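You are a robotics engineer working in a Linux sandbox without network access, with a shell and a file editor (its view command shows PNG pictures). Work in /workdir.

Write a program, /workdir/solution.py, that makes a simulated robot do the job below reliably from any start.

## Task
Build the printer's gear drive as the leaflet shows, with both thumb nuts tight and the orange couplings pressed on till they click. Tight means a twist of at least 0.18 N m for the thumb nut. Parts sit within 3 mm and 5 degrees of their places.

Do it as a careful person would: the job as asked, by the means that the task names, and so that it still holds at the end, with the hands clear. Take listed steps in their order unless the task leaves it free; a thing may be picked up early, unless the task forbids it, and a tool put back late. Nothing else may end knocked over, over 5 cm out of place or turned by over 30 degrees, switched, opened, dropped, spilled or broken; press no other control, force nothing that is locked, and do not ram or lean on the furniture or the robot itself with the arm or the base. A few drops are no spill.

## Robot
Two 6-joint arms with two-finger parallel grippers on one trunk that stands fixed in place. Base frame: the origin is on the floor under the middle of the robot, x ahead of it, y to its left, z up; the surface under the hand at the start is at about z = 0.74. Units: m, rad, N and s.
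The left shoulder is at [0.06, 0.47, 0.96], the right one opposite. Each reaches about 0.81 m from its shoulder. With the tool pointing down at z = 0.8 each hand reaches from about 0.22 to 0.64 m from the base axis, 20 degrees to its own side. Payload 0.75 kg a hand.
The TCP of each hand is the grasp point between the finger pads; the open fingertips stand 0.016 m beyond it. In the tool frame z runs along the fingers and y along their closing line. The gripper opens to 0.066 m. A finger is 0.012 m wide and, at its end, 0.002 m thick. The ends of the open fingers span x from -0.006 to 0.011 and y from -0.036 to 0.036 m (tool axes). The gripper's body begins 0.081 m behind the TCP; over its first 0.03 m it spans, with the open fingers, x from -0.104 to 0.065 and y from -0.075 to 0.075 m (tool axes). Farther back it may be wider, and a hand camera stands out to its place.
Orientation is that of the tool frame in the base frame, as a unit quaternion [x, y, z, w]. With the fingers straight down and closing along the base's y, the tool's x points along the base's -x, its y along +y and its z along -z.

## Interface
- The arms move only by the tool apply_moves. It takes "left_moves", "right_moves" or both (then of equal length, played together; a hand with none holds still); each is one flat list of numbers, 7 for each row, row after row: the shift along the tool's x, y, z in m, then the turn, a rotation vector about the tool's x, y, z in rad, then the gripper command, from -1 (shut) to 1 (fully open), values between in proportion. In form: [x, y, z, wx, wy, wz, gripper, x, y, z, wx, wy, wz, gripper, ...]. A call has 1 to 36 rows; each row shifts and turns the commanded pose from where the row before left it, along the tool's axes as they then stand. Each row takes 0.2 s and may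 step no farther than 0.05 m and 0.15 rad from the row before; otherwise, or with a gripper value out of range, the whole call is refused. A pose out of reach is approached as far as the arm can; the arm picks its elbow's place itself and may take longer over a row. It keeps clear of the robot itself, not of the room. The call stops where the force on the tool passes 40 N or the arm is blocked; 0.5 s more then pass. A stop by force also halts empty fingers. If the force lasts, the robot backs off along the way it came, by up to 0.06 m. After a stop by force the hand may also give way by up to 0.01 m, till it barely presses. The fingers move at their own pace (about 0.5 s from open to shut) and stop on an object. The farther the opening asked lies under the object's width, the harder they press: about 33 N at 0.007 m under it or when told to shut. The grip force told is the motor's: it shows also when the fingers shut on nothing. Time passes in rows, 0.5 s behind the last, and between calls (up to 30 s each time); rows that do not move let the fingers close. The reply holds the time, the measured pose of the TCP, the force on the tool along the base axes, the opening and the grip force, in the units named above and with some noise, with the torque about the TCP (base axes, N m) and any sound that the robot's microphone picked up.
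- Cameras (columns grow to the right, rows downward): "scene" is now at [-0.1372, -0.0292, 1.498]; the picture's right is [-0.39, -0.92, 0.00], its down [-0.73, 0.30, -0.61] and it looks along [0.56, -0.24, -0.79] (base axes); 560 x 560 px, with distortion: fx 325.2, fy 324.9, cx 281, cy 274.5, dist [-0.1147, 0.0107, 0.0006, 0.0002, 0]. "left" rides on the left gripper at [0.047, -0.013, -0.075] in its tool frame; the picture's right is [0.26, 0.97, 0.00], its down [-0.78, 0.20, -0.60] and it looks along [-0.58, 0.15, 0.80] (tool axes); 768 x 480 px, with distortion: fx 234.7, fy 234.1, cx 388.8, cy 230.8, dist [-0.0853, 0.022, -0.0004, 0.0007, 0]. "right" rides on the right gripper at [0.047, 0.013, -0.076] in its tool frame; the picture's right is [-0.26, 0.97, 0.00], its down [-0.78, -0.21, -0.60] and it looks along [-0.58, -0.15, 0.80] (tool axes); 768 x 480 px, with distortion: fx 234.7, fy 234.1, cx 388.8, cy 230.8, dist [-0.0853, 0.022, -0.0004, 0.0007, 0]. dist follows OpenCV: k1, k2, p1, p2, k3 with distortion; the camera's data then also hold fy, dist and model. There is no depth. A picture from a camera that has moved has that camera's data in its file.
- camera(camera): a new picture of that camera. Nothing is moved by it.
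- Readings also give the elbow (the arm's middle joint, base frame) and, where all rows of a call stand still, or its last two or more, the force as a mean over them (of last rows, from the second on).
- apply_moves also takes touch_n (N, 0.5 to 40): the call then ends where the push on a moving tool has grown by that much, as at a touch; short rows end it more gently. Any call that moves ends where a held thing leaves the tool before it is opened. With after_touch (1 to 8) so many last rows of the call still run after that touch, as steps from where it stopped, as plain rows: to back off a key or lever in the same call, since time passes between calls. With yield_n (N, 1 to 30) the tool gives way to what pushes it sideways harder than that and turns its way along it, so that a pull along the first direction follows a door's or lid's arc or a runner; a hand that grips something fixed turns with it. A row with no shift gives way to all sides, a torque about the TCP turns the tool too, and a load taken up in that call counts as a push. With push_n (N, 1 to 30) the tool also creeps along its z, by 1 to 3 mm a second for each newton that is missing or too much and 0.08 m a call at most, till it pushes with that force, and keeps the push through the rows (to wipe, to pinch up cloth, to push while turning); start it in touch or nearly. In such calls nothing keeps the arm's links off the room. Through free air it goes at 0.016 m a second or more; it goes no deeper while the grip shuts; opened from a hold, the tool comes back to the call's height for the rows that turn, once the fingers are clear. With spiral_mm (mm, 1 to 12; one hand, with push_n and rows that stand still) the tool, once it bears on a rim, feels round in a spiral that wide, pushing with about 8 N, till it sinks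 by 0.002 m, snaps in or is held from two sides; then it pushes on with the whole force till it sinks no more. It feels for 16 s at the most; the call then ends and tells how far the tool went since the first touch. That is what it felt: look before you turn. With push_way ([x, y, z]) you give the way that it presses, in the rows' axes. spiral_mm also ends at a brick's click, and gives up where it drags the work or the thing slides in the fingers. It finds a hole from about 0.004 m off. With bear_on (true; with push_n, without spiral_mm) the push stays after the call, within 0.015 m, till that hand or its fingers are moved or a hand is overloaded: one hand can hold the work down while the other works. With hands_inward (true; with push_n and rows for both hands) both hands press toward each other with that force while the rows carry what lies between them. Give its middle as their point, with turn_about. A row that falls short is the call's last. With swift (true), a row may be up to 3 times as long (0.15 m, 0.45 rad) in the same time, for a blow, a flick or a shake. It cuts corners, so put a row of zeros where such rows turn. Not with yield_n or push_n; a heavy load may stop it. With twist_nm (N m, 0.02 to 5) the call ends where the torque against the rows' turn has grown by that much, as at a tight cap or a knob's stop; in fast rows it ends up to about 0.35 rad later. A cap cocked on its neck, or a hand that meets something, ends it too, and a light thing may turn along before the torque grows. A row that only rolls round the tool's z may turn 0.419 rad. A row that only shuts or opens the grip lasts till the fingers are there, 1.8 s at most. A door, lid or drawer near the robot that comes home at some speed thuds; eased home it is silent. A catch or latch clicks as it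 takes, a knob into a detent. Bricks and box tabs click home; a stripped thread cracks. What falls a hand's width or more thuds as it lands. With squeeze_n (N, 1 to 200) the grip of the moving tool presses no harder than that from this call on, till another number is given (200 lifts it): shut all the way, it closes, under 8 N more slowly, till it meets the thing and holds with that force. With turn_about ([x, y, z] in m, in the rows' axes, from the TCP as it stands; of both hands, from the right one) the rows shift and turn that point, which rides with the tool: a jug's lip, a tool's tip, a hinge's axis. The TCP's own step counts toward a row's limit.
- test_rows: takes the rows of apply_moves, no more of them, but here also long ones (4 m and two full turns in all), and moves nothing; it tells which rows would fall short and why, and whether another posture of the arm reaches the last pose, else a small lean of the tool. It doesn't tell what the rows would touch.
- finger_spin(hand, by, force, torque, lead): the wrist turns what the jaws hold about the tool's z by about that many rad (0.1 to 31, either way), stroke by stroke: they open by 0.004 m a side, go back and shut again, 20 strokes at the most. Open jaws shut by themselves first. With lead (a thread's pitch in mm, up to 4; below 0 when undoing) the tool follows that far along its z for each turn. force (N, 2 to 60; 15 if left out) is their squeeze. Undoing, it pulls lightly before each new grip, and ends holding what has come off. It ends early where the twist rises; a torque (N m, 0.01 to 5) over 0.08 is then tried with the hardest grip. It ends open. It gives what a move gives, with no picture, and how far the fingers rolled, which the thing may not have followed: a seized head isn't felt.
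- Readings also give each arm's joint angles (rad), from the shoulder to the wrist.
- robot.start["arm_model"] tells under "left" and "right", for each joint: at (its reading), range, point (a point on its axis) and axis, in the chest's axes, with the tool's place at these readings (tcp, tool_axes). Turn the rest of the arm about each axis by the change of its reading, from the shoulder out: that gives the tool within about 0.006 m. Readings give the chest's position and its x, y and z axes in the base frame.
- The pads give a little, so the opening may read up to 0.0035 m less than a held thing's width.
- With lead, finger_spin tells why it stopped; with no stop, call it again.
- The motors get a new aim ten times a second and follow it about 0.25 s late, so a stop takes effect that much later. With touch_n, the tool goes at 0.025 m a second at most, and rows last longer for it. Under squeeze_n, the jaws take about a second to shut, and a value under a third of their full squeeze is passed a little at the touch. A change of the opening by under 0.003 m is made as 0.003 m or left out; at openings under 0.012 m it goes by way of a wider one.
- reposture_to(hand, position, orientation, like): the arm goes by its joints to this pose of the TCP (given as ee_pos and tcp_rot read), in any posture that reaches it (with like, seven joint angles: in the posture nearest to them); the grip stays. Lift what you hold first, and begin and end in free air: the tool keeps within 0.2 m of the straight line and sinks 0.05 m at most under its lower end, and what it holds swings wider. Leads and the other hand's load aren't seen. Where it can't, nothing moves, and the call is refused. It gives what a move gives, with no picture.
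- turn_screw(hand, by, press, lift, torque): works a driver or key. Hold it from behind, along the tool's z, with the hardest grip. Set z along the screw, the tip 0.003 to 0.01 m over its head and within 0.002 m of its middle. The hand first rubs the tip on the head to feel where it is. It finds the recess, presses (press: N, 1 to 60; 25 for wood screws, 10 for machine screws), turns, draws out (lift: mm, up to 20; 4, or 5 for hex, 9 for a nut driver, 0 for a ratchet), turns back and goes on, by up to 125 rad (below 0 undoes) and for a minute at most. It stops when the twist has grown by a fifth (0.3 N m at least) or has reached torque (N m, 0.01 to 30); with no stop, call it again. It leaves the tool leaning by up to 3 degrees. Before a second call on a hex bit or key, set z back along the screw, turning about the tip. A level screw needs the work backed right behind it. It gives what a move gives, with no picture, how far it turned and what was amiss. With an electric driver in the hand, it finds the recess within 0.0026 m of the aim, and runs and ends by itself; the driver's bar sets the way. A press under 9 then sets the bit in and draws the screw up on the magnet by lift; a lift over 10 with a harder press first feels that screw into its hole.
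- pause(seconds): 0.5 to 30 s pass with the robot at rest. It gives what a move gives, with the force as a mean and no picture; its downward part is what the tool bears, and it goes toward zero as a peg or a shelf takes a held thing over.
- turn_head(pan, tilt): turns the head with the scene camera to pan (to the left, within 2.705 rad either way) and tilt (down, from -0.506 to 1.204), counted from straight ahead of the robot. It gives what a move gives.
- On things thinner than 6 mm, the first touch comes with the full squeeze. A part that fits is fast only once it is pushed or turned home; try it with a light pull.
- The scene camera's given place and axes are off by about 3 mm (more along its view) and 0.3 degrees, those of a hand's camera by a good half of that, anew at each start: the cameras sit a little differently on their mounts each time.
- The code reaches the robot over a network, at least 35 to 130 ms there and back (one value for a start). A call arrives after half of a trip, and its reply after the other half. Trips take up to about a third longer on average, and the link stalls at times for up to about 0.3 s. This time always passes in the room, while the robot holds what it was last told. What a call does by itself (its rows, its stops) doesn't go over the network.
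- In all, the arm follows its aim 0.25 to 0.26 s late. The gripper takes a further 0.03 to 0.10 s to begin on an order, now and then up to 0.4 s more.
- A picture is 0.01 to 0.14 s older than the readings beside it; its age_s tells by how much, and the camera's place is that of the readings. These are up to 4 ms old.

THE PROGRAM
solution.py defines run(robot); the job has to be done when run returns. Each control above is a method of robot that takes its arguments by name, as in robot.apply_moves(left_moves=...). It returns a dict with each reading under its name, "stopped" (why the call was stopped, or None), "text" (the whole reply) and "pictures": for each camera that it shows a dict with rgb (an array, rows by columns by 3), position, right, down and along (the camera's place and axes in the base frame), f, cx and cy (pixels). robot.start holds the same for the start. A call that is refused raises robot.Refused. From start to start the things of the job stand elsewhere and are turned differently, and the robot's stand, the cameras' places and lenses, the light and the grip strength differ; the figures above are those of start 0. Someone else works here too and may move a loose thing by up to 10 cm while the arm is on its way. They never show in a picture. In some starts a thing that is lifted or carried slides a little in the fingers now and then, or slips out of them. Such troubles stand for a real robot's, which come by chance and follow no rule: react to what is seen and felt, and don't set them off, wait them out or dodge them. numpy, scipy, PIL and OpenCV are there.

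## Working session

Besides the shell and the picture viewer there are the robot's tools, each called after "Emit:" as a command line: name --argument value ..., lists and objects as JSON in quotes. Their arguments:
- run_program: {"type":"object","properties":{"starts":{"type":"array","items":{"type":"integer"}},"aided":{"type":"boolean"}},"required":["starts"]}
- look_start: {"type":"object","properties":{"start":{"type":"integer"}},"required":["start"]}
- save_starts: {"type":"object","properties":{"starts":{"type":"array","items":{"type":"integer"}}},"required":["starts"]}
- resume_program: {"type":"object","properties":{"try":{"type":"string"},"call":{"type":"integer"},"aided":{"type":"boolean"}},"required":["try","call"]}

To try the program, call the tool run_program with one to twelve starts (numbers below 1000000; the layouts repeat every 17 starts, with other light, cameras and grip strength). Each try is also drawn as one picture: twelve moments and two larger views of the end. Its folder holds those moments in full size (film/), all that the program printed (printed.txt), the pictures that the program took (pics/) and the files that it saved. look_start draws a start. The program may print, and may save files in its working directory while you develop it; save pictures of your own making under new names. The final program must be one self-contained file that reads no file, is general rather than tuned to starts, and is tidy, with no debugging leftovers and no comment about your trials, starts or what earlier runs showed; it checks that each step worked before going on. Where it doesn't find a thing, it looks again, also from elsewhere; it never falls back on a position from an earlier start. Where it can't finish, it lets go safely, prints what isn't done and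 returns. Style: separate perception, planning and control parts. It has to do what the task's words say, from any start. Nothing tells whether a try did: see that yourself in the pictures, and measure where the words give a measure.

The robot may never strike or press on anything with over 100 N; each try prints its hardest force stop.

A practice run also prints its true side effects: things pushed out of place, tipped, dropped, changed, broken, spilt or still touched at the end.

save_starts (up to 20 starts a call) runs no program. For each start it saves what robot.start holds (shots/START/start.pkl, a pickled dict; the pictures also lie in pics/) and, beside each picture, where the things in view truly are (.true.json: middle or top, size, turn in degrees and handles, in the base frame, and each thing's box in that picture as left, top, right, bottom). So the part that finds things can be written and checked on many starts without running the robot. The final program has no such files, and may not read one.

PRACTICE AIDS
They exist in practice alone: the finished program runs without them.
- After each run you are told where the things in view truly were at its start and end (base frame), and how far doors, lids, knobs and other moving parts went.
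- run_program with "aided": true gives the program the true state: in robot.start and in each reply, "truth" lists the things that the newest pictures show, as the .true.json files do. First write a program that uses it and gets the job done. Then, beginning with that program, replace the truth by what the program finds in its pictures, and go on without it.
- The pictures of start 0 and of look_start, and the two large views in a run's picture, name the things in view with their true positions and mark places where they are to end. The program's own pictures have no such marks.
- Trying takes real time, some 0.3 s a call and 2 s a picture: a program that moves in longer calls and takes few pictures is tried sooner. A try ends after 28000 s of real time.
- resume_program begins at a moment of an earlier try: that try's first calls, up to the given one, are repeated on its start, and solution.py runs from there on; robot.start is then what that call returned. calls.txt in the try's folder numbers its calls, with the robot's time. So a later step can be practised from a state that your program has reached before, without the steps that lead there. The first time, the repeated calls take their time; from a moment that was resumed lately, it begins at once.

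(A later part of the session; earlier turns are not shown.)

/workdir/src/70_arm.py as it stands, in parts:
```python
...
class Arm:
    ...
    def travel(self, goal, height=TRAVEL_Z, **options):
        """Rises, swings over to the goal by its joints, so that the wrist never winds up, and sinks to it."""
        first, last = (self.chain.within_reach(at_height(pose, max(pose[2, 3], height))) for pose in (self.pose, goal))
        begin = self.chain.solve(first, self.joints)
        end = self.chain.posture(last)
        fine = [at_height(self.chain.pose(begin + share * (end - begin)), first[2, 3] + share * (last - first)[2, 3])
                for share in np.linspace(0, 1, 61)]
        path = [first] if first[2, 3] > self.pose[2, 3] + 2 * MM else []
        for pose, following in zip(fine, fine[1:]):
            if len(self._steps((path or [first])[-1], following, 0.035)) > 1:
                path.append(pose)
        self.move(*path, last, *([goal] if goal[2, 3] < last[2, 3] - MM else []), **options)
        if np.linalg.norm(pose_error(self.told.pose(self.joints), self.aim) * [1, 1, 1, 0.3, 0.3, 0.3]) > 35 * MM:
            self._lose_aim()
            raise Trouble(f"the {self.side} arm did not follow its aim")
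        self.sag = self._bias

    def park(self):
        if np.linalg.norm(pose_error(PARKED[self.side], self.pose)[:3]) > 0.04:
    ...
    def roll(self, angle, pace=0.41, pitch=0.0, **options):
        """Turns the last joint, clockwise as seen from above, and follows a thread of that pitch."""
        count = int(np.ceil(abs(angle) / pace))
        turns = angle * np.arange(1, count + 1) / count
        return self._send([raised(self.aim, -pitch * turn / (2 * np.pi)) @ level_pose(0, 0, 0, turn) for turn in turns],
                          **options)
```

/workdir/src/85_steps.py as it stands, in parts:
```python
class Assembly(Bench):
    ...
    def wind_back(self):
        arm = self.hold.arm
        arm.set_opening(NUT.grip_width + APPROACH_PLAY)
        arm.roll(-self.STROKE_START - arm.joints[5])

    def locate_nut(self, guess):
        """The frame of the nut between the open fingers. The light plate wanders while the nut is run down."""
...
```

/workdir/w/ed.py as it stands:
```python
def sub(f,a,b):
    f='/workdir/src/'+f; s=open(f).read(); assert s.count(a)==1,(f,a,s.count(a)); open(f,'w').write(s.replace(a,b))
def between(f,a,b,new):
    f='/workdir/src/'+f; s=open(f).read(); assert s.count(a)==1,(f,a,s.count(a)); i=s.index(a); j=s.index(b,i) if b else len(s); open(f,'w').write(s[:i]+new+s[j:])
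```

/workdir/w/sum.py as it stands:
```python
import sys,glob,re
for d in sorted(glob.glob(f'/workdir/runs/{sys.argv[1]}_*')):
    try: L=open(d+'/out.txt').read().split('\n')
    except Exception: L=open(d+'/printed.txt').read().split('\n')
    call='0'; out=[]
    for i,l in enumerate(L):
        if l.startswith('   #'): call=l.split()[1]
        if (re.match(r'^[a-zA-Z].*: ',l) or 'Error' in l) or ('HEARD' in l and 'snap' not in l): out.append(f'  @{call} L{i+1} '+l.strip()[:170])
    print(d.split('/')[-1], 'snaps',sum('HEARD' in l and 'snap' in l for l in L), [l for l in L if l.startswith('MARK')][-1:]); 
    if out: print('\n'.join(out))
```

```bash
cd /workdir; grep -n "^66[6-9]\|^67[0-6]" runs/026_start303/calls.txt | cut -c1-420; for r in 300 302 306 308 309 312 313 314 315 316 318; do echo == $r; grep -A3 "bush\|True$" runs/026_start$r/out.txt | grep "True$\|regrip\|bush" | cut -c1-100 | tr '\n' '|' | sed 's/  */ /g'; echo; done
```

```text
666:666 865.7 s apply_moves
667:667 872.9 s apply_moves
668:668 873.7 s apply_moves
669:669 874.8 s apply_moves
670:670 877.4 s apply_moves
671:671 877.5 s camera
672:672 878.4 s apply_moves
673:673 879.2 s apply_moves
674:674 879.4 s camera
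675:675 880.5 s apply_moves
676:676 881.3 s apply_moves
== 300
 stroke 0.06 [-1.26 -3.36 0.55] [-17.1 -12.7 0.8] -0.15 24.2 True| bush 24 24 [-1.86 0.4 -0. ]| regrip [-6.7 -1.07 -4.04]| regrip [-1.93 0.3 -4.3 ]| stroke 0.0 [-0.73 -2.36 0.08] [3.3 1.5 0.8] -0.29 24.8 True| bush 24 24 [-1.17 0.44 -0. ]| regrip [-0.8 -0.16 -0.05]| regrip [-0.8 -0.16 -0.05]|
== 302
 stroke 0.0 [ 0.31 4.57 -0.16] [ 4. 3.5 -0.1] -0.21 24.8 True| bush 24 24 [-4.52 -1.41 0. ]| regrip [-0.93 2.39 3.54]| regrip [-1.96 0.98 3.52]| stroke 0.07 [1.95 5.9 0.05] [ 0.2 -0.4 1. ] -0.2 24.8 True| bush 24 24 [-3.78 -0.32 -0. ]| regrip [2.73 2.57 0.78]| regrip [-1.47 -0.17 1.5 ]|
== 306
 stroke 0.24 [-1.84 -2.21 0.45] [-6. -4.8 -0.1] -0.21 24.0 True| bush 24 24 [-1.53 0.25 -0. ]| regrip [-3.67 -0.3 -0.29]| regrip [-0.04 0.89 -0.67]| stroke 0.0 [-0.13 -1.4 0.05] [-1. 0.1 0.3] -0.24 24.0 True| bush 24 24 [-1.94 0.02 0. ]| regrip [1.88 0.47 0.64]| regrip [1.04 1.05 0.33]|
== 308
 stroke 0.0 [ 1.51 2.98 -0.27] [8.6 5.7 0.9] -0.17 24.2 True| bush 24 24 [-1.48 0.39 0. ]| regrip [-3.45 1.22 -0.38]| regrip [-1.86 1.68 -0.06]| stroke 0.0 [3.68 6.33 0.07] [-6.1 -0.9 0.3] -0.11 24.2 True| bush 24 24 [-3.07 0.99 0. ]| regrip [ 3.44 -2.84 1. ]| regrip [1.96 0.42 0.46]|
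== 309
 stroke 0.0 [1.95 5.27 0.12] [-4. -2.9 0.4] -0.19 24.9 True| bush 24 24 [-3.52 -0.29 -0. ]| regrip [-3.98 -0.71 -2.31]| regrip [-2.04 1.18 -0.95]| stroke 0.0 [ 0.86 1.82 -0.09] [-2.2 -0.1 0.5] -0.25 24.3 True| bush 24 24 [-1.2 0.61 0. ]| regrip [0.16 2.26 3.3 ]| regrip [-0.14 2.02 3.31]|
== 312
 stroke 0.0 [ 1.52 4.19 -0.01] [3.7 2.9 2.2] -0.11 24.4 True| bush 24 24 [-2.77 -0.91 0. ]| regrip [ 0.22 0.32 -1.41]| regrip [ 0.22 0.32 -1.41]| stroke 0.0 [-0.18 3.81 -0.14] [-1.9 -0.9 -0.1] -0.22 24.7 True| bush 24 24 [-2.82 -1.13 -0. ]| regrip [-3.23 2.35 0.68]| regrip [-2.7 -0.89 1.08]|
== 313
 stroke 0.0 [ 1.64 3.32 -0. ] [ 0.1 0.6 -0.3] -0.25 24.8 True| bush 24 24 [-1.74 -0.77 0. ]| regrip [-3.68 -0.67 -1. ]| regrip [-1.97 -1.13 -0.6 ]| stroke 0.0 [ 0.82 3.17 -0.01] [-2.7 -0.3 0.6] -0.19 24.5 True| bush 24 24 [-0.89 -0.34 -0. ]| regrip [0.53 2.25 0.68]| regrip [1.39 1.06 0.21]|
== 314
 stroke 0.0 [-2.77 -7.09 -0.18] [-8.1 -6.4 -0.5] -0.19 24.2 True| bush 24 24 [-4.97 1.13 0. ]| regrip [-4.61 -0.73 1.1 ]| regrip [-1.47 1.3 0.83]| stroke 0.0 [-1.63 -3.39 0.07] [1.5 1.1 0.2] -0.25 24.8 True| bush 24 24 [-3.02 1.16 -0. ]| regrip [0.8 1.62 1.03]| regrip [-0.95 1.89 1.17]|
== 315
 stroke 0.07 [-1.48 -5.92 -0.25] [3.7 6. 2. ] -0.13 24.2 True| bush 24 24 [-3.64 -0.38 0. ]| regrip [-5.03 -3.51 -3.34]| regrip [-2.14 -0.5 -3.31]| stroke 0.0 [-2.68 -3.17 -0.46] [-2.6 -1.3 -0.5] -0.21 24.8 True| bush 24 24 [-2.47 0.97 -0. ]| regrip [ 0.54 -2.06 1.06]| regrip [-1.42 0.49 1.05]|
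== 316
 stroke 0.0 [-3.99 -3.56 -0.05] [-11.7 -5.7 0.1] -0.17 24.3 True| bush 24 24 [-1.15 1.12 0.01]| regrip [-8.32 -0.3 -6.57]| regrip [-3.05 -0.24 -5.06]| stroke 0.35 [-0.22 -4.58 0.23] [ 1.7 0.8 -2.1] -0.06 24.3 True| bush 24 24 [-3.12 0.38 -0. ]| regrip [ 2.06 -3.31 2.05]| regrip [ 0.94 -0.52 1.92]|
== 318
 stroke 0.02 [-0.36 -5.65 0.28] [-8.3 -5.5 0.5] -0.18 24.3 True| bush 24 24 [-3.62 -2.28 0. ]| regrip [-0.05 1.12 3.62]| regrip [ 0.66 -0.32 3.95]| stroke 0.0 [ 0.59 -3.97 -0.64] [2.8 1.1 1.5] -0.26 24.3 True| bush 24 24 [-1.49 -1.73 -0. ]| regrip [ 3.72 -2.54 1.06]| regrip [ 1.7 -1.23 1.28]|
```

```bash
cd /workdir; for r in 300 302 303 306 308 309 312 313 314 315 316 318; do echo -n "$r: "; awk '/^   nip/{printf "%s ", $3; p=1; next} p&&!/^   nip/{printf " | "; p=0}' runs/026_start$r/out.txt; echo; done
```

```text
300: 0.16 0.24 0.27 0.29 0.31 0.36 0.3  | 0.23 0.22 0.36 0.31 0.36  | 
302: 0.17 0.2 0.27 0.27 0.35 0.34 0.34  | 0.11 0.2 0.25 0.22 0.34 0.29 0.41  | 
303: 0.2 0.24 0.24 0.24 0.25 0.28 0.3 0.32 0.3 0.3 0.25 0.26 0.25 0.2 0.17 0.16  | 0.04 0.14 0.19 0.28 0.2 0.22 0.14 0.15  | 0.2 0.18 0.24 0.26 0.34 0.37 0.43  | 0.1 0.16 0.32 0.35 0.34 0.39  | 
306: 0.14 0.17 0.28 0.36 0.26 0.31 0.3 0.38  | 0.26 0.21 0.27 0.14 0.2 0.28 0.32 0.3 0.39  | 
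308: 0.24 0.22 0.28 0.32 0.32 0.31 0.42  | 0.18 0.21 0.25 0.3 0.27 0.21 0.17 0.12 0.27 0.31 0.32 0.3 0.48  | 
309: 0.15 0.14 0.14 0.22 0.15 0.16 0.27 0.24 0.3 0.33 0.31 0.37  | 0.23 0.18 0.22 0.38 0.37 0.38  | 
312: 0.18 0.16 0.17 0.23 0.23 0.24 0.26 0.29 0.25 0.33 0.38  | 0.32 0.27 0.34 0.4  | 
313: 0.22 0.2 0.25 0.27 0.36 0.36 0.4  | 0.25 0.18 0.29 0.23 0.31 0.37 0.41  | 
314: 0.25 0.26 0.27 0.3 0.31 0.32 0.35  | 0.21 0.17 0.29 0.24 0.32 0.29 0.23 0.3 0.35 0.5  | 
315: 0.12 0.19 0.23 0.21 0.21 0.28 0.24 0.28 0.32 0.3 0.33 0.35  | 0.32 0.35 0.35 0.27  | 
316: 0.22 0.24 0.25 0.27 0.31 0.24 0.22 0.14 0.26 0.24 0.34 0.29 0.32 0.34  | 0.14 0.13 0.2 0.33 0.18 0.31 0.41 0.3 0.32  | 
318: 0.24 0.23 0.24 0.24 0.3 0.34 0.35 0.38  | 0.15 0.13 0.06 0.15 0.3 0.31 0.24 0.33 0.39  | 
```

```bash
cd /workdir; grep -h "^[a-z].*: " runs/0{17,18,19,2}*/out.txt | sed 's/^[^:]*: //' | sort | uniq -c | sort -rn | head -40; grep -l "cover is not where" runs/*/out.txt; ls runs | sed 's/_.*//' | uniq -c | tr '\n' ' '
```

```text
     13 the white gear is not where it was seen
     11 the thumb nut is not where it was seen
      8 the right arm stopped in row 6 (right hand): the held thing left the tool; the commanded pose is now the measured one
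      8 the coupling of the black gear did not click
      8 the brass spacer has slid in the fingers
      6 there is no free spot for the yellow gear
      6 there is no free spot for the white gear
      6 the yellow gear is not where it was seen
      6 no hand gets at the thumb nut
      5 the place of the thumb nut at the other end is out of reach
      4 the right arm stopped in row 7 (right hand): the held thing left the tool; the commanded pose is now the measured one
      4 the plate is not where it was
      4 the hand does not get at the cover
      4 no orange coupling is in sight
      3 the yellow gear has slid in the fingers
      3 the nut came off its stud
      3 the coupling of the green gear did not click
      3 no hand gets at the orange coupling
      3 no blue gear is in sight
      2 the thumb nut at the pinion's end came off its stud
      2 the right arm stopped in row 8 (right hand): the held thing left the tool; the commanded pose is now the measured one
      2 the right arm stopped in row 1 (right hand): the held thing left the tool; the commanded pose is now the measured one
      2 the red gear is not where it was seen
      2 the fingers shut to 20 mm, which does not fit the white gear
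      2 the blue gear is not where it was seen
      1 the white gear has slid in the fingers
      1 the thumb nut has slid in the fingers
      1 the spacer at the other end does not go down its pin
      1 the right arm stopped in row 5 (right hand): the held thing left the tool; the commanded pose is now the measured one
      1 the right arm stopped in row 4 (right hand): the held thing left the tool; the commanded pose is now the measured one
      1 the right arm stopped in row 3 (right hand): the held thing left the tool; the commanded pose is now the measured one
      1 the right arm stopped in row 3 (right hand): the force on the tool passed its limit at 40 N (the readings are from after the stop); the commanded pose is now the measured one
      1 the right arm stopped in row 10 (right hand): the force on the tool passed its limit at 40 N (the readings are from after the stop); the commanded pose is now the measured one
      1 the red gear did not find its pin
      1 the orange coupling is not where it was seen
      1 the orange coupling has slid in the fingers
      1 the left arm stopped in row 6 (left hand): the held thing left the tool; the commanded pose is now the measured one
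      1 the left arm stopped in row 1 (left hand): the held thing left the tool; the commanded pose is now the measured one
      1 the green gear has slid in the fingers
      1 the fingers shut to 36 mm, which does not fit the plate's middle pins
      1 002       2 003       2 004       2 005       2 006       1 007       1 008       2 009       2 010       1 011       1 012       3 013       1 014       9 015       8 016       2 017       6 018      12 019       1 020       2 021       6 022      12 023       1 024       1 025      12 026 
```

```bash
cd /workdir; grep "left the tool" runs/0{17,18,19,2}*/out.txt | cut -c1-110; grep -c "slid in" runs/0{19,22,23,26}*/out.txt | grep -v ":0"; sed -n 172,186p runs/026_start303/out.txt | cut -c1-200; grep -A22 "left the tool" runs/026_start303/out.txt | tail -4;  grep "pick.*white" runs/026_start303/out.txt
```

```text
runs/019_start206/out.txt:thumb nut at the pinion's end: the right arm stopped in row 3 (right hand): the held
runs/019_start206/out.txt:thumb nut at the other end: the right arm stopped in row 6 (right hand): the held th
runs/019_start207/out.txt:thumb nut at the pinion's end: the right arm stopped in row 8 (right hand): the held
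runs/019_start207/out.txt:thumb nut at the other end: the right arm stopped in row 6 (right hand): the held th
runs/019_start209/out.txt:thumb nut at the pinion's end: the right arm stopped in row 6 (right hand): the held
runs/019_start210/out.txt:thumb nut at the pinion's end: the right arm stopped in row 6 (right hand): the held
runs/019_start210/out.txt:thumb nut at the other end: the right arm stopped in row 5 (right hand): the held th
runs/019_start211/out.txt:thumb nut at the pinion's end: the right arm stopped in row 6 (right hand): the held
runs/019_start212/out.txt:thumb nut at the pinion's end: the right arm stopped in row 6 (right hand): the held
runs/019_start214/out.txt:thumb nut at the pinion's end: the right arm stopped in row 7 (right hand): the held
runs/019_start215/out.txt:thumb nut at the pinion's end: the right arm stopped in row 8 (right hand): the held
runs/019_start215/out.txt:thumb nut at the other end: the right arm stopped in row 7 (right hand): the held th
runs/019_start216/out.txt:bringing the plate within reach: the right arm stopped in row 1 (right hand): the he
runs/019_start216/out.txt:thumb nut at the pinion's end: the right arm stopped in row 7 (right hand): the held
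runs/019_start216/out.txt:thumb nut at the other end: the right arm stopped in row 6 (right hand): the held th
runs/019_start216/out.txt:thumb nut at the other end: the right arm stopped in row 7 (right hand): the held th
runs/019_start220/out.txt:thumb nut at the other end: the right arm stopped in row 6 (right hand): the held th
runs/023_start302/out.txt:thumb nut at the pinion's end: the right arm stopped in row 4 (right hand): the held
runs/023_start303/out.txt:white gear: the left arm stopped in row 1 (left hand): the held thing left the tool;
runs/026_start303/out.txt:white gear: the left arm stopped in row 6 (left hand): the held thing left the tool;
runs/026_start315/out.txt:cover: the right arm stopped in row 1 (right hand): the held thing left the tool; th
runs/019_start206/out.txt:1
runs/019_start208/out.txt:1
runs/019_start210/out.txt:1
runs/019_start213/out.txt:1
runs/019_start215/out.txt:2
runs/022_start207/out.txt:1
runs/022_start213/out.txt:1
runs/026_start303/out.txt:1
runs/026_start306/out.txt:1
runs/026_start309/out.txt:2
runs/026_start315/out.txt:2
   # 253
   plate 212 217 [ 0.16 -0.01  0.05  1.71  2.56 -0.12]
MARK 253
white gear 299.2
 pick left white gear [498.83 169.93] -34.2 0.0 62.95 87.2
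   # 256
   locate 1 50 84 24 24 0.99 0.38 [-0.75 -0.66] [-0.13  0.04] [-0.01  0.27  0.19]
   at [-0.96  1.46 -1.8   0.97  1.02  7.88] [-12.9   8.6   2.8]
   shut 11.2
   # 267
   bare 300 175 0
   HEARD 268 thud
white gear: the left arm stopped in row 6 (left hand): the held thing left the tool; the commanded pose is now the measured one
TROUBLE 302.0
   # 274
   plate 240 243 [ 0.09  0.58  0.2  -3.66  0.37 -1.13]
layout [ 479.68 -256.69] -101.09 cover (array([ 364., -208.]), np.float64(84.0)) 9 parts, least weight 0.69 mat [ 0.24 -0.78  0.74  0.42]
white gear 375.6
 pick right white gear [352.47  17.18] 58.64 0.0 45.5 375.6
 pick left white gear [498.83 169.93] -34.2 0.0 62.95 87.2
 pick right white gear [352.47  17.18] 58.64 0.0 45.5 375.6
```

```bash
cd /workdir; cp -r src src_026; cd w; python3 - <<'E'
from ed import *
sub('70_arm.py','''        self.sag = self._bias

    def park''','''        self.note_sag()

    def note_sag(self):
        """Keeps how far the aim lies from the joints while the hand hangs in free air."""
        self.sag = self._bias

    def park''')
sub('85_steps.py','''        arm.roll(-self.STROKE_START - arm.joints[5])
''','''        arm.roll(-self.STROKE_START - arm.joints[5])
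        arm.note_sag()
''')
E
cd ..; python3 w/build.py
```

```text
(no output)
```

Emit:
run_program --starts '[401,402,403,404,405,406,407,408,409,410,411,412]'

```text
start 401: the program ran to its end; ended at 1117 s after 910 calls; force stops 0; side effects: none; picture: runs/027_start401/film.png
truly, at the start (base frame, m): drive plate middle [0.557, -0.222, 0.778], turned -101.0 degrees; white double gear middle [0.481, 0.014, 0.753], turned 159.0 degrees; black drum gear middle [0.453, -0.443, 0.749], turned -44.0 degrees; yellow idler gear middle [0.333, 0.128, 0.749], turned 70.0 degrees; tall blue gear middle [0.314, -0.562, 0.753], turned 71.0 degrees; red double gear middle [0.575, -0.49, 0.753], turned 88.0 degrees; green fuser gear middle [0.337, -0.031, 0.749], turned 132.0 degrees; yellow idler gear middle [0.597, -0.585, 0.749], turned 142.0 degrees; gear cover middle [0.375, -0.222, 0.745], turned 96.0 degrees; brass spacer middle [0.508, -0.054, 0.755], turned 166.0 degrees; brass spacer middle [0.387, -0.555, 0.755], turned -71.0 degrees; thumb nut middle [0.425, 0.085, 0.747], turned 86.0 degrees; drive coupling middle [0.543, -0.009, 0.749], turned 176.0 degrees; thumb nut middle [0.322, -0.393, 0.747], turned -138.0 degrees; drive coupling middle [0.287, -0.48, 0.749], turned -146.0 degrees; leaflet middle [0.769, -0.175, 0.873], turned -90.0 degrees
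truly, at the end (base frame, m): drive plate middle [0.499, -0.327, 0.778], turned -118.0 degrees; white double gear middle [0.532, -0.265, 0.789], turned 133.0 degrees; black drum gear middle [0.506, -0.288, 0.794], turned -26.0 degrees; green fuser gear middle [0.456, -0.382, 0.794], turned 84.0 degrees; gear cover middle [0.498, -0.327, 0.809], turned -118.0 degrees; brass spacer middle [0.564, -0.233, 0.789], turned -43.0 degrees; thumb nut middle [0.434, -0.42, 0.813], turned -29.0 degrees; drive coupling middle [0.456, -0.382, 0.816], turned 86.0 degrees; thumb nut middle [0.564, -0.233, 0.813], turned 138.0 degrees; drive coupling middle [0.506, -0.288, 0.815], turned -172.0 degrees; gear chart middle [0.756, -0.571, 0.816], turned -102.0 degrees

start 402: the program ran to its end; ended at 1215 s after 995 calls; force stops 0; side effects: none; picture: runs/027_start402/film.png
truly, at the start (base frame, m): drive plate middle [0.5, -0.18, 0.778], turned -90.0 degrees; white double gear middle [0.32, 0.101, 0.753], turned -41.0 degrees; black drum gear middle [0.405, -0.616, 0.749], turned 59.0 degrees; yellow idler gear middle [0.452, -0.01, 0.749], turned 164.0 degrees; tall blue gear middle [0.394, -0.356, 0.753], turned 81.0 degrees; red double gear middle [0.499, -0.43, 0.753], turned -44.0 degrees; green fuser gear middle [0.604, -0.23, 0.749], turned -50.0 degrees; yellow idler gear middle [0.518, -0.348, 0.749], turned 77.0 degrees; gear cover middle [0.325, -0.112, 0.745], turned -77.0 degrees; brass spacer middle [0.477, 0.097, 0.755], turned -179.0 degrees; brass spacer middle [0.603, -0.363, 0.755], turned 20.0 degrees; thumb nut middle [0.474, 0.045, 0.747], turned -96.0 degrees; drive coupling middle [0.632, -0.075, 0.749], turned -59.0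 degrees; drive coupling middle [0.299, -0.41, 0.749], turned 85.0 degrees
truly, at the end (base frame, m): drive plate middle [0.466, -0.244, 0.778], turned -97.0 degrees; white double gear middle [0.474, -0.174, 0.789], turned -74.0 degrees; black drum gear middle [0.459, -0.205, 0.794], turned 123.0 degrees; green fuser gear middle [0.446, -0.311, 0.794], turned -73.0 degrees; gear cover middle [0.465, -0.243, 0.809], turned -97.0 degrees; thumb nut middle [0.439, -0.354, 0.813], turned 171.0 degrees; drive coupling middle [0.446, -0.311, 0.816], turned -126.0 degrees; drive coupling middle [0.459, -0.205, 0.815], turned 62.0 degrees; gear chart middle [0.714, -0.588, 0.816], turned -105.0 degrees

start 403: the program ran to its end; ended at 1115 s after 935 calls; force stops 0; side effects: none; picture: runs/027_start403/film.png
truly, at the start (base frame, m): drive plate middle [0.496, -0.106, 0.778], turned -92.0 degrees; white double gear middle [0.61, 0.16, 0.753], turned 120.0 degrees; black drum gear middle [0.544, -0.352, 0.749], turned -138.0 degrees; yellow idler gear middle [0.348, 0.218, 0.749], turned -104.0 degrees; tall blue gear middle [0.622, -0.305, 0.753], turned 8.0 degrees; red double gear middle [0.456, -0.289, 0.753], turned 103.0 degrees; green fuser gear middle [0.362, 0.114, 0.749], turned -15.0 degrees; yellow idler gear middle [0.444, -0.454, 0.749], turned 77.0 degrees; gear cover middle [0.34, -0.119, 0.745], turned -82.0 degrees; brass spacer middle [0.494, 0.07, 0.755], turned -50.0 degrees; brass spacer middle [0.428, -0.352, 0.755], turned -54.0 degrees; thumb nut middle [0.596, 0.037, 0.747], turned -158.0 degrees; drive coupling middle [0.434, 0.122, 0.749], turned 10.0 degrees; thumb nut middle [0.412, -0.553, 0.747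], turned 169.0 degrees; drive coupling middle [0.337, -0.37, 0.749], turned -157.0 degrees
truly, at the end (base frame, m): drive plate middle [0.471, -0.223, 0.778], turned -103.0 degrees; white double gear middle [0.487, -0.154, 0.789], turned 73.0 degrees; black drum gear middle [0.468, -0.183, 0.794], turned -119.0 degrees; green fuser gear middle [0.445, -0.287, 0.794], turned -69.0 degrees; gear cover middle [0.471, -0.223, 0.809], turned -103.0 degrees; brass spacer middle [0.433, -0.33, 0.789], turned -88.0 degrees; brass spacer middle [0.51, -0.116, 0.789], turned -32.0 degrees; thumb nut middle [0.433, -0.33, 0.813], turned 69.0 degrees; drive coupling middle [0.445, -0.288, 0.816], turned -78.0 degrees; thumb nut middle [0.51, -0.116, 0.813], turned 146.0 degrees; drive coupling middle [0.468, -0.184, 0.816], turned 171.0 degrees; gear chart middle [0.718, -0.588, 0.816], turned -117.0 degrees

start 404: the program ran to its end; ended at 879 s after 704 calls; force stops 0; side effects: none; picture: runs/027_start404/film.png
truly, at the start (base frame, m): drive plate middle [0.499, -0.271, 0.778], turned 90.0 degrees; white double gear middle [0.299, 0.098, 0.753], turned -46.0 degrees; black drum gear middle [0.39, -0.59, 0.749], turned 161.0 degrees; yellow idler gear middle [0.411, 0.186, 0.749], turned -158.0 degrees; tall blue gear middle [0.38, -0.311, 0.753], turned -34.0 degrees; red double gear middle [0.276, -0.391, 0.753], turned 149.0 degrees; green fuser gear middle [0.377, -0.115, 0.749], turned 112.0 degrees; yellow idler gear middle [0.505, -0.479, 0.749], turned -144.0 degrees; gear cover middle [0.257, -0.197, 0.745], turned -85.0 degrees; brass spacer middle [0.348, 0.194, 0.755], turned -17.0 degrees; brass spacer middle [0.323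, -0.318, 0.755], turned 53.0 degrees; thumb nut middle [0.375, -0.251, 0.747], turned 124.0 degrees; drive coupling middle [0.364, 0.035, 0.749], turned 178.0 degrees; thumb nut middle [0.471, -0.536, 0.747], turned -164.0 degrees; drive coupling middle [0.474, -0.588, 0.749], turned -10.0 degrees
truly, at the end (base frame, m): drive plate middle [0.495, -0.271, 0.778], turned 90.0 degrees; white double gear middle [0.495, -0.341, 0.789], turned -54.0 degrees; yellow idler gear middle [0.474, -0.183, 0.794], turned 111.0 degrees; tall blue gear middle [0.493, -0.26, 0.789], turned -32.0 degrees; red double gear middle [0.48, -0.224, 0.789], turned 148.0 degrees; green fuser gear middle [0.506, -0.202, 0.794], turned 76.0 degrees; yellow idler gear middle [0.477, -0.283, 0.794], turned -93.0 degrees; gear cover middle [0.495, -0.271, 0.809], turned 90.0 degrees; thumb nut middle [0.508, -0.158, 0.813], turned 65.0 degrees; drive coupling middle [0.507, -0.308, 0.816], turned 116.0 degrees; thumb nut middle [0.481, -0.384, 0.813], turned -148.0 degrees; drive coupling middle [0.506, -0.202, 0.815], turned 8.0 degrees; leaflet middle [0.727, -0.2, 0.873], turned -88.0 degrees; gear chart middle [0.754, -0.617, 0.816], turned -102.0 degrees

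start 405: the program ran to its end; ended at 978 s after 801 calls; force stops 0; side effects: none; picture: runs/027_start405/film.png
truly, at the start (base frame, m): drive plate middle [0.502, -0.209, 0.778], turned -95.0 degrees; white double gear middle [0.498, 0.17, 0.753], turned 35.0 degrees; black drum gear middle [0.461, -0.483, 0.749], turned -109.0 degrees; yellow idler gear middle [0.567, 0.035, 0.749], turned -171.0 degrees; tall blue gear middle [0.546, -0.43, 0.753], turned 108.0 degrees; red double gear middle [0.473, -0.394, 0.753], turned 145.0 degrees; green fuser gear middle [0.316, 0.133, 0.749], turned -174.0 degrees; yellow idler gear middle [0.607, -0.46, 0.749], turned -158.0 degrees; gear cover middle [0.364, -0.209, 0.745], turned 83.0 degrees; brass spacer middle [0.496, 0.013, 0.755], turned -36.0 degrees; brass spacer middle [0.62, -0.167, 0.755], turned -83.0 degrees; thumb nut middle [0.405, 0.094, 0.747], turned -38.0 degrees; drive coupling middle [0.273, 0.059, 0.749], turned -70.0 degrees; thumb nut middle [0.584, -0.376, 0.747], turned 21.0 degrees; drive coupling middle [0.409, -0.569, 0.749], turned -55.0 degrees
truly, at the end (base frame, m): drive plate middle [0.478, -0.258, 0.778], turned -101.0 degrees; white double gear middle [0.491, -0.189, 0.789], turned -19.0 degrees; black drum gear middle [0.473, -0.219, 0.794], turned -70.0 degrees; green fuser gear middle [0.454, -0.324, 0.794], turned 137.0 degrees; gear cover middle [0.478, -0.258, 0.809], turned -101.0 degrees; brass spacer middle [0.512, -0.149, 0.789], turned -30.0 degrees; thumb nut middle [0.444, -0.367, 0.813], turned -147.0 degrees; drive coupling middle [0.473, -0.219, 0.815], turned -149.0 degrees; thumb nut middle [0.512, -0.149, 0.813], turned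 -19.0 degrees; drive coupling middle [0.455, -0.324, 0.816], turned -49.0 degrees

start 406: the program ran to its end; ended at 1009 s after 809 calls; force stops 0; side effects: none; picture: runs/027_start406/film.png
truly, at the start (base frame, m): drive plate middle [0.5, -0.13, 0.778], turned -90.0 degrees; white double gear middle [0.371, 0.082, 0.753], turned 176.0 degrees; black drum gear middle [0.379, -0.41, 0.749], turned 40.0 degrees; yellow idler gear middle [0.489, 0.192, 0.749], turned -142.0 degrees; tall blue gear middle [0.302, -0.339, 0.753], turned 143.0 degrees; red double gear middle [0.323, -0.543, 0.753], turned 163.0 degrees; green fuser gear middle [0.609, -0.081, 0.749], turned 68.0 degrees; yellow idler gear middle [0.442, -0.295, 0.749], turned -7.0 degrees; gear cover middle [0.341, -0.135, 0.745], turned -80.0 degrees; brass spacer middle [0.364, 0.298, 0.755], turned -12.0 degrees; brass spacer middle [0.58, -0.419, 0.755], turned 50.0 degrees; thumb nut middle [0.553, 0.082, 0.747], turned 32.0 degrees; drive coupling middle [0.403, 0.165, 0.749], turned 102.0 degrees; thumb nut middle [0.555, -0.503, 0.747], turned -70.0 degrees; drive coupling middle [0.533, -0.306, 0.749], turned 78.0 degrees
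truly, at the end (base frame, m): drive plate middle [0.472, -0.227, 0.778], turned -100.0 degrees; white double gear middle [0.484, -0.157, 0.789], turned 139.0 degrees; black drum gear middle [0.467, -0.188, 0.794], turned 70.0 degrees; green fuser gear middle [0.45, -0.293, 0.794], turned 34.0 degrees; gear cover middle [0.472, -0.226, 0.809], turned -100.0 degrees; brass spacer middle [0.44, -0.336, 0.789], turned -14.0 degrees; thumb nut middle [0.44, -0.336, 0.813], turned -73.0 degrees; drive coupling middle [0.449, -0.293, 0.815], turned 16.0 degrees; thumb nut middle [0.504, -0.118, 0.813], turned -99.0 degrees; drive coupling middle [0.466, -0.188, 0.816], turned 1.0 degrees; gear chart middle [0.731, -0.537, 0.816], turned -87.0 degrees

start 407: the program ran to its end; ended at 1078 s after 886 calls; force stops 0; side effects: none; picture: runs/027_start407/film.png
truly, at the start (base frame, m): drive plate middle [0.522, -0.229, 0.778], turned -61.0 degrees; white double gear middle [0.438, 0.142, 0.753], turned -145.0 degrees; black drum gear middle [0.604, -0.485, 0.749], turned 81.0 degrees; yellow idler gear middle [0.467, -0.005, 0.749], turned -146.0 degrees; red double gear middle [0.525, -0.454, 0.753], turned -10.0 degrees; green fuser gear middle [0.544, -0.009, 0.749], turned 28.0 degrees; yellow idler gear middle [0.437, -0.606, 0.749], turned -143.0 degrees; gear cover middle [0.328, -0.172, 0.745], turned -81.0 degrees; brass spacer middle [0.535, 0.045, 0.755], turned 2.0 degrees; brass spacer middle [0.528, -0.395, 0.755], turned -143.0 degrees; thumb nut middle [0.403, 0.03, 0.747], turned 100.0 degrees; drive coupling middle [0.291, 0.217, 0.749], turned 67.0 degrees; thumb nut middle [0.423, -0.471, 0.747], turned 102.0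 degrees; drive coupling middle [0.331, -0.36, 0.749], turned -98.0 degrees
truly, at the end (base frame, m): drive plate middle [0.519, -0.227, 0.778], turned -61.0 degrees; white double gear middle [0.485, -0.165, 0.789], turned -158.0 degrees; black drum gear middle [0.49, -0.2, 0.794], turned 88.0 degrees; green fuser gear middle [0.542, -0.293, 0.794], turned 10.0 degrees; gear cover middle [0.519, -0.227, 0.809], turned -61.0 degrees; thumb nut middle [0.561, -0.333, 0.813], turned 44.0 degrees; drive coupling middle [0.542, -0.293, 0.815], turned 99.0 degrees; thumb nut middle [0.476, -0.122, 0.813], turned 106.0 degrees; drive coupling middle [0.49, -0.2, 0.816], turned -83.0 degrees; gear chart middle [0.764, -0.565, 0.816], turned -107.0 degrees

start 408: the program ran to its end; ended at 1148 s after 878 calls; force stops 0; side effects: none; picture: runs/027_start408/film.png
truly, at the start (base frame, m): drive plate middle [0.464, -0.285, 0.778], turned -78.0 degrees; white double gear middle [0.297, 0.155, 0.753], turned -144.0 degrees; black drum gear middle [0.294, -0.563, 0.749], turned 156.0 degrees; yellow idler gear middle [0.449, 0.099, 0.749], turned 86.0 degrees; tall blue gear middle [0.392, -0.651, 0.753], turned 91.0 degrees; red double gear middle [0.586, -0.491, 0.753], turned 102.0 degrees; green fuser gear middle [0.501, -0.06, 0.749], turned -156.0 degrees; yellow idler gear middle [0.462, -0.459, 0.749], turned 85.0 degrees; gear cover middle [0.325, -0.264, 0.745], turned -87.0 degrees; brass spacer middle [0.49, 0.091, 0.755], turned 125.0 degrees; brass spacer middle [0.329, -0.068, 0.755], turned 129.0 degrees; thumb nut middle [0.339, 0.086, 0.747], turned -6.0 degrees; drive coupling middle [0.416, -0.111, 0.749], turned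 46.0 degrees; thumb nut middle [0.244, -0.285, 0.747], turned 0.0 degrees; drive coupling middle [0.268, -0.625, 0.749], turned -152.0 degrees; leaflet middle [0.735, -0.213, 0.873], turned -91.0 degrees
truly, at the end (base frame, m): drive plate middle [0.461, -0.287, 0.778], turned -77.0 degrees; white double gear middle [0.445, -0.219, 0.789], turned -54.0 degrees; black drum gear middle [0.441, -0.254, 0.794], turned -119.0 degrees; green fuser gear middle [0.465, -0.357, 0.794], turned 170.0 degrees; gear cover middle [0.46, -0.287, 0.809], turned -77.0 degrees; brass spacer middle [0.449, -0.174, 0.789], turned 113.0 degrees; thumb nut middle [0.472, -0.4, 0.813], turned -91.0 degrees; drive coupling middle [0.441, -0.253, 0.815], turned -18.0 degrees; thumb nut middle [0.449, -0.174, 0.813], turned -174.0 degrees; drive coupling middle [0.465, -0.357, 0.816], turned -102.0 degrees; gear chart middle [0.746, -0.611, 0.816], turned -97.0 degrees; leaflet middle [0.735, -0.213, 0.873], turned -91.0 degrees

start 409: the program ran to its end; ended at 1159 s after 924 calls; force stops 0; side effects: none; picture: runs/027_start409/film.png
truly, at the start (base frame, m): drive plate middle [0.534, -0.224, 0.778], turned -98.0 degrees; white double gear middle [0.42, 0.21, 0.753], turned 122.0 degrees; black drum gear middle [0.383, -0.663, 0.749], turned -95.0 degrees; yellow idler gear middle [0.511, 0.008, 0.749], turned -135.0 degrees; tall blue gear middle [0.383, -0.543, 0.753], turned 52.0 degrees; red double gear middle [0.561, -0.509, 0.753], turned -56.0 degrees; green fuser gear middle [0.304, 0.1, 0.749], turned 116.0 degrees; yellow idler gear middle [0.57, -0.412, 0.749], turned -71.0 degrees; gear cover middle [0.399, -0.227, 0.745], turned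 -83.0 degrees; brass spacer middle [0.46, -0.023, 0.755], turned -30.0 degrees; brass spacer middle [0.523, -0.569, 0.755], turned 36.0 degrees; thumb nut middle [0.315, -0.113, 0.747], turned -171.0 degrees; drive coupling middle [0.537, -0.056, 0.749], turned 117.0 degrees; thumb nut middle [0.292, -0.51, 0.747], turned -22.0 degrees; drive coupling middle [0.344, -0.484, 0.749], turned -129.0 degrees
truly, at the end (base frame, m): drive plate middle [0.558, -0.338, 0.778], turned -88.0 degrees; white double gear middle [0.555, -0.267, 0.789], turned 84.0 degrees; black drum gear middle [0.544, -0.301, 0.794], turned -12.0 degrees; yellow idler gear middle [0.582, -0.424, 0.794], turned -171.0 degrees; tall blue gear middle [0.56, -0.348, 0.789], turned 127.0 degrees; red double gear middle [0.575, -0.384, 0.789], turned -9.0 degrees; green fuser gear middle [0.55, -0.407, 0.794], turned 112.0 degrees; yellow idler gear middle [0.575, -0.324, 0.794], turned -7.0 degrees; gear cover middle [0.558, -0.338, 0.809], turned -88.0 degrees; brass spacer middle [0.55, -0.451, 0.789], turned -50.0 degrees; brass spacer middle [0.566, -0.224, 0.789], turned 91.0 degrees; thumb nut middle [0.566, -0.224, 0.813], turned 104.0 degrees; drive coupling middle [0.55, -0.407, 0.816], turned 74.0 degrees; thumb nut middle [0.55, -0.451, 0.813], turned -37.0 degrees; drive coupling middle [0.544, -0.301, 0.816], turned -120.0 degrees; gear chart middle [0.72, -0.628, 0.816], turned -88.0 degrees

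start 410: the program ran to its end; ended at 1086 s after 866 calls; force stops 0; side effects: none; picture: runs/027_start410/film.png
truly, at the start (base frame, m): drive plate middle [0.504, -0.17, 0.778], turned 76.0 degrees; white double gear middle [0.503, 0.038, 0.753], turned 4.0 degrees; black drum gear middle [0.492, -0.401, 0.749], turned -3.0 degrees; yellow idler gear middle [0.484, 0.146, 0.749], turned 104.0 degrees; tall blue gear middle [0.279, -0.16, 0.753], turned 130.0 degrees; red double gear middle [0.606, -0.37, 0.753], turned -100.0 degrees; green fuser gear middle [0.348, 0.021, 0.749], turned -155.0 degrees; yellow idler gear middle [0.466, -0.483, 0.749], turned 59.0 degrees; gear cover middle [0.367, -0.171, 0.745], turned -95.0 degrees; brass spacer middle [0.432, 0.105, 0.755], turned -48.0 degrees; brass spacer middle [0.415, -0.405, 0.755], turned -71.0 degrees; thumb nut middle [0.665, 0.093, 0.747], turned 150.0 degrees; drive coupling middle [0.412, 0.011, 0.749], turned -171.0 degrees; thumb nut middle [0.413, -0.508, 0.747], turned -85.0 degrees; drive coupling middle [0.339, -0.351, 0.749], turned 26.0 degrees; leaflet middle [0.757, -0.177, 0.873], turned -89.0 degrees
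truly, at the end (base frame, m): drive plate middle [0.478, -0.284, 0.778], turned 78.0 degrees; white double gear middle [0.464, -0.353, 0.789], turned -35.0 degrees; yellow idler gear middle [0.476, -0.195, 0.794], turned 30.0 degrees; red double gear middle [0.473, -0.235, 0.789], turned -71.0 degrees; yellow idler gear middle [0.458, -0.293, 0.794], turned 99.0 degrees; gear cover middle [0.479, -0.284, 0.809], turned 78.0 degrees; brass spacer middle [0.514, -0.177, 0.789], turned -95.0 degrees; thumb nut middle [0.442, -0.392, 0.813], turned 32.0 degrees; drive coupling middle [0.504, -0.219, 0.816], turned 152.0 degrees; thumb nut middle [0.514, -0.177, 0.813], turned -116.0 degrees; drive coupling middle [0.482, -0.323, 0.816], turned -9.0 degrees

start 411: the program ran to its end; ended at 1177 s after 917 calls; force stops 0; side effects: none; picture: runs/027_start411/film.png
truly, at the start (base frame, m): drive plate middle [0.523, -0.155, 0.778], turned 99.0 degrees; white double gear middle [0.414, 0.072, 0.753], turned 63.0 degrees; black drum gear middle [0.291, -0.49, 0.749], turned -45.0 degrees; yellow idler gear middle [0.296, 0.14, 0.749], turned 4.0 degrees; tall blue gear middle [0.594, -0.426, 0.753], turned 151.0 degrees; red double gear middle [0.528, -0.354, 0.753], turned -31.0 degrees; green fuser gear middle [0.41, 0.284, 0.749], turned -50.0 degrees; yellow idler gear middle [0.634, -0.367, 0.749], turned 7.0 degrees; gear cover middle [0.311, -0.09, 0.745], turned -95.0 degrees; brass spacer middle [0.335, 0.069, 0.755], turned -12.0 degrees; brass spacer middle [0.621, -0.249, 0.755], turned 162.0 degrees; thumb nut middle [0.57, 0.225, 0.747], turned 161.0 degrees; drive coupling middle [0.286, 0.227, 0.749], turned 74.0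 degrees; thumb nut middle [0.452, -0.514, 0.747], turned 15.0 degrees; drive coupling middle [0.506, -0.478, 0.749], turned -52.0 degrees
truly, at the end (base frame, m): drive plate middle [0.462, -0.221, 0.778], turned 105.0 degrees; white double gear middle [0.48, -0.289, 0.789], turned 70.0 degrees; yellow idler gear middle [0.42, -0.141, 0.794], turned 5.0 degrees; red double gear middle [0.436, -0.179, 0.789], turned -9.0 degrees; yellow idler gear middle [0.448, -0.237, 0.794], turned -79.0 degrees; gear cover middle [0.463, -0.221, 0.809], turned 105.0 degrees; brass spacer middle [0.478, -0.334, 0.789], turned 66.0 degrees; thumb nut middle [0.478, -0.334, 0.813], turned 64.0 degrees; drive coupling middle [0.456, -0.151, 0.815], turned 125.0 degrees; thumb nut middle [0.446, -0.108, 0.813], turned 10.0 degrees; drive coupling middle [0.484, -0.254, 0.816], turned -38.0 degrees; gear chart middle [0.746, -0.529, 0.816], turned -85.0 degrees

start 412: the program ran to its end; ended at 1308 s after 1051 calls; force stops 0; side effects: none; picture: runs/027_start412/film.png
truly, at the start (base frame, m): drive plate middle [0.501, -0.205, 0.778], turned -94.0 degrees; white double gear middle [0.613, 0.075, 0.753], turned 56.0 degrees; black drum gear middle [0.615, -0.203, 0.749], turned -104.0 degrees; yellow idler gear middle [0.376, 0.132, 0.749], turned 58.0 degrees; tall blue gear middle [0.562, -0.467, 0.753], turned 56.0 degrees; red double gear middle [0.468, -0.393, 0.753], turned 118.0 degrees; green fuser gear middle [0.524, 0.055, 0.749], turned -160.0 degrees; yellow idler gear middle [0.321, -0.519, 0.749], turned -158.0 degrees; gear cover middle [0.348, -0.173, 0.745], turned -78.0 degrees; brass spacer middle [0.337, 0.264, 0.755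], turned 53.0 degrees; brass spacer middle [0.625, -0.262, 0.755], turned 59.0 degrees; thumb nut middle [0.63, -0.069, 0.747], turned 164.0 degrees; drive coupling middle [0.434, 0.216, 0.749], turned 52.0 degrees; thumb nut middle [0.518, -0.527, 0.747], turned 149.0 degrees; drive coupling middle [0.401, -0.44, 0.749], turned -169.0 degrees; gear chart middle [0.72, -0.584, 0.816], turned -103.0 degrees
truly, at the end (base frame, m): drive plate middle [0.488, -0.256, 0.778], turned -99.0 degrees; white double gear middle [0.499, -0.187, 0.789], turned 12.0 degrees; black drum gear middle [0.482, -0.217, 0.794], turned -113.0 degrees; tall blue gear middle [0.488, -0.267, 0.789], turned 109.0 degrees; green fuser gear middle [0.466, -0.322, 0.794], turned 138.0 degrees; gear cover middle [0.488, -0.256, 0.809], turned -99.0 degrees; brass spacer middle [0.518, -0.147, 0.789], turned -38.0 degrees; brass spacer middle [0.457, -0.365, 0.789], turned 37.0 degrees; thumb nut middle [0.457, -0.366, 0.813], turned 68.0 degrees; drive coupling middle [0.466, -0.323, 0.815], turned -64.0 degrees; thumb nut middle [0.518, -0.147, 0.813], turned 123.0 degrees; drive coupling middle [0.482, -0.217, 0.816], turned 179.0 degrees; gear chart middle [0.72, -0.584, 0.816], turned -103.0 degrees
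```

```bash
cd /workdir; python3 w/sum.py 027; cat > w/nip.sh <<'E'
for d in /workdir/runs/$1_*; do echo -n "${d##*start}: "; awk '/bush/{b=1} b&&/regrip/{gsub(/[][]/," "); printf "(%.0f %.0f %.0f) ", $2,$3,$4; b=0} /^   nip/{printf "%s ", $3; p=1; next} p&&!/^   nip/{printf " | "; p=0}' $d/out.txt | sed 's/0\././g'; echo; done
E
sh w/nip.sh 027
```

```text
027_start401 snaps 2 ['MARK 910']
  @95 L63 bringing the plate within reach: the right arm stopped in row 1 (right hand): the held thing left the tool; the commanded pose is now the measured one
  @344 L238 white gear: the white gear is not on its pin
  @385 L265 white gear: the white gear is not on its pin
027_start402 snaps 2 ['MARK 995']
  @320 L240 middle yellow gear: the middle yellow gear does not go down its pin
  @724 L522 right thumb nut: the thumb nut was stopped above the mat
027_start403 snaps 2 ['MARK 935']
  @486 L340 black gear: the black gear has slid in the fingers
027_start404 snaps 2 ['MARK 704']
027_start405 snaps 2 ['MARK 801']
027_start406 snaps 2 ['MARK 809']
027_start407 snaps 2 ['MARK 886']
  @595 L456 right thumb nut: the thumb nut has slid in the fingers
027_start408 snaps 2 ['MARK 878']
  @192 L147 white gear: the white gear is not where it was seen
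  @398 L277 green gear: the green gear has slid in the fingers
027_start409 snaps 2 ['MARK 924']
  @452 L328 cover: the cover is not where it should be
  @503 L361 cover: the cover is not where it should be
027_start410 snaps 2 ['MARK 866']
  @200 L135 blue gear: the blue gear is not where it was seen
027_start411 snaps 2 ['MARK 917']
  @386 L263 outer yellow gear: the yellow gear is not where it was seen
027_start412 snaps 2 ['MARK 1051']
  @126 L72 spacer at the pinion's end: the brass spacer has slid in the fingers
  @296 L191 red gear: the right arm stopped in row 4 (right hand): the held thing left the tool; the commanded pose is now the measured one
  @347 L224 red gear: the red gear has slid in the fingers
401: (-4 -2 -2) .23 .23 .25 .3 .3 .34 .34  | (-1 -1 -1) .18 .15 .36 .23 .33 .38  | 
402: (-3 -2 -2) .15 .11 .23 .23 .17 .25 .25 .23 .18 .15 .24 .26 .25 .3 .31 .37  | (-2 -1 -1) .25 .29 .4 .39  | (4 -2 0) .13 .37 .4 .3 .34  | 
403: (-0 -2 -1) .14 .16 .14 .22 .27 .22 .33 .31 .34 .36  | (4 -6 2) .15 .28 .09 .32 .32 .47 .49  | 
404: (-2 -2 -0) .25 .28 .37 .36  | (4 1 2) .18 .16 .22 .31 .21 .25 .31 .37 .47  | 
405: (-2 3 1) .3 .34 .34 .35  | (3 -1 2) .33 .37 .31 .19 .15 .17 .31 .18 .39 .34 .49  | 
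406: (-3 -0 0) .25 .28 .31 .34 .36  | (1 -1 -1) .16 .2 .35 .36 .37  | 
407: (-4 -1 1) .3 .33 .26 .23 .3 .26 .24 .22 .2 .21 .27 .28 .41 .4  | (2 4 4) .2 .36 .33 .46  | 
408: (-3 -1 -1) .21 .29 .26 .31 .3 .31 .37  | (2 3 2) .27 .23 .22 .31 .32 .35 .24 .17 .2 .32 .16 .3 .12 .28 .05 .13  | (-1 0 3) .23 .14 .11 .12 .3 .37 .33 .44  | 
409: (-2 5 4) .17 .17 .18 .24 .27 .32 .3 .27 .11 .16 .19 .12 .12  | (-4 -1 2) .2 .15 .21 .27 .33 .35 .43  | (3 2 3) .25 .36 .44 .4  | 
410: (-4 -2 -4) .16 .26 .24 .19 .29 .29 .31 .31 .33 .38  | (1 -1 1) .23 .28 .36 .31 .22 .13 .13  | (-4 0 1) .17 .26 .16 .25 .2 .16 .32 .28 .31 .47  | 
411: (-3 -1 -1) .19 .24 .25 .24 .27 .32 .36 .25 .29 .23 .17 .28 .26 .36 .37  | (2 3 1) .17 .23 .3 .31 .37 .4  | 
412: (-3 -4 -5) .2 .21 .4 .37 .44  | (2 0 1) .12 .09 .25 .28 .24 .45 .44  | 
```

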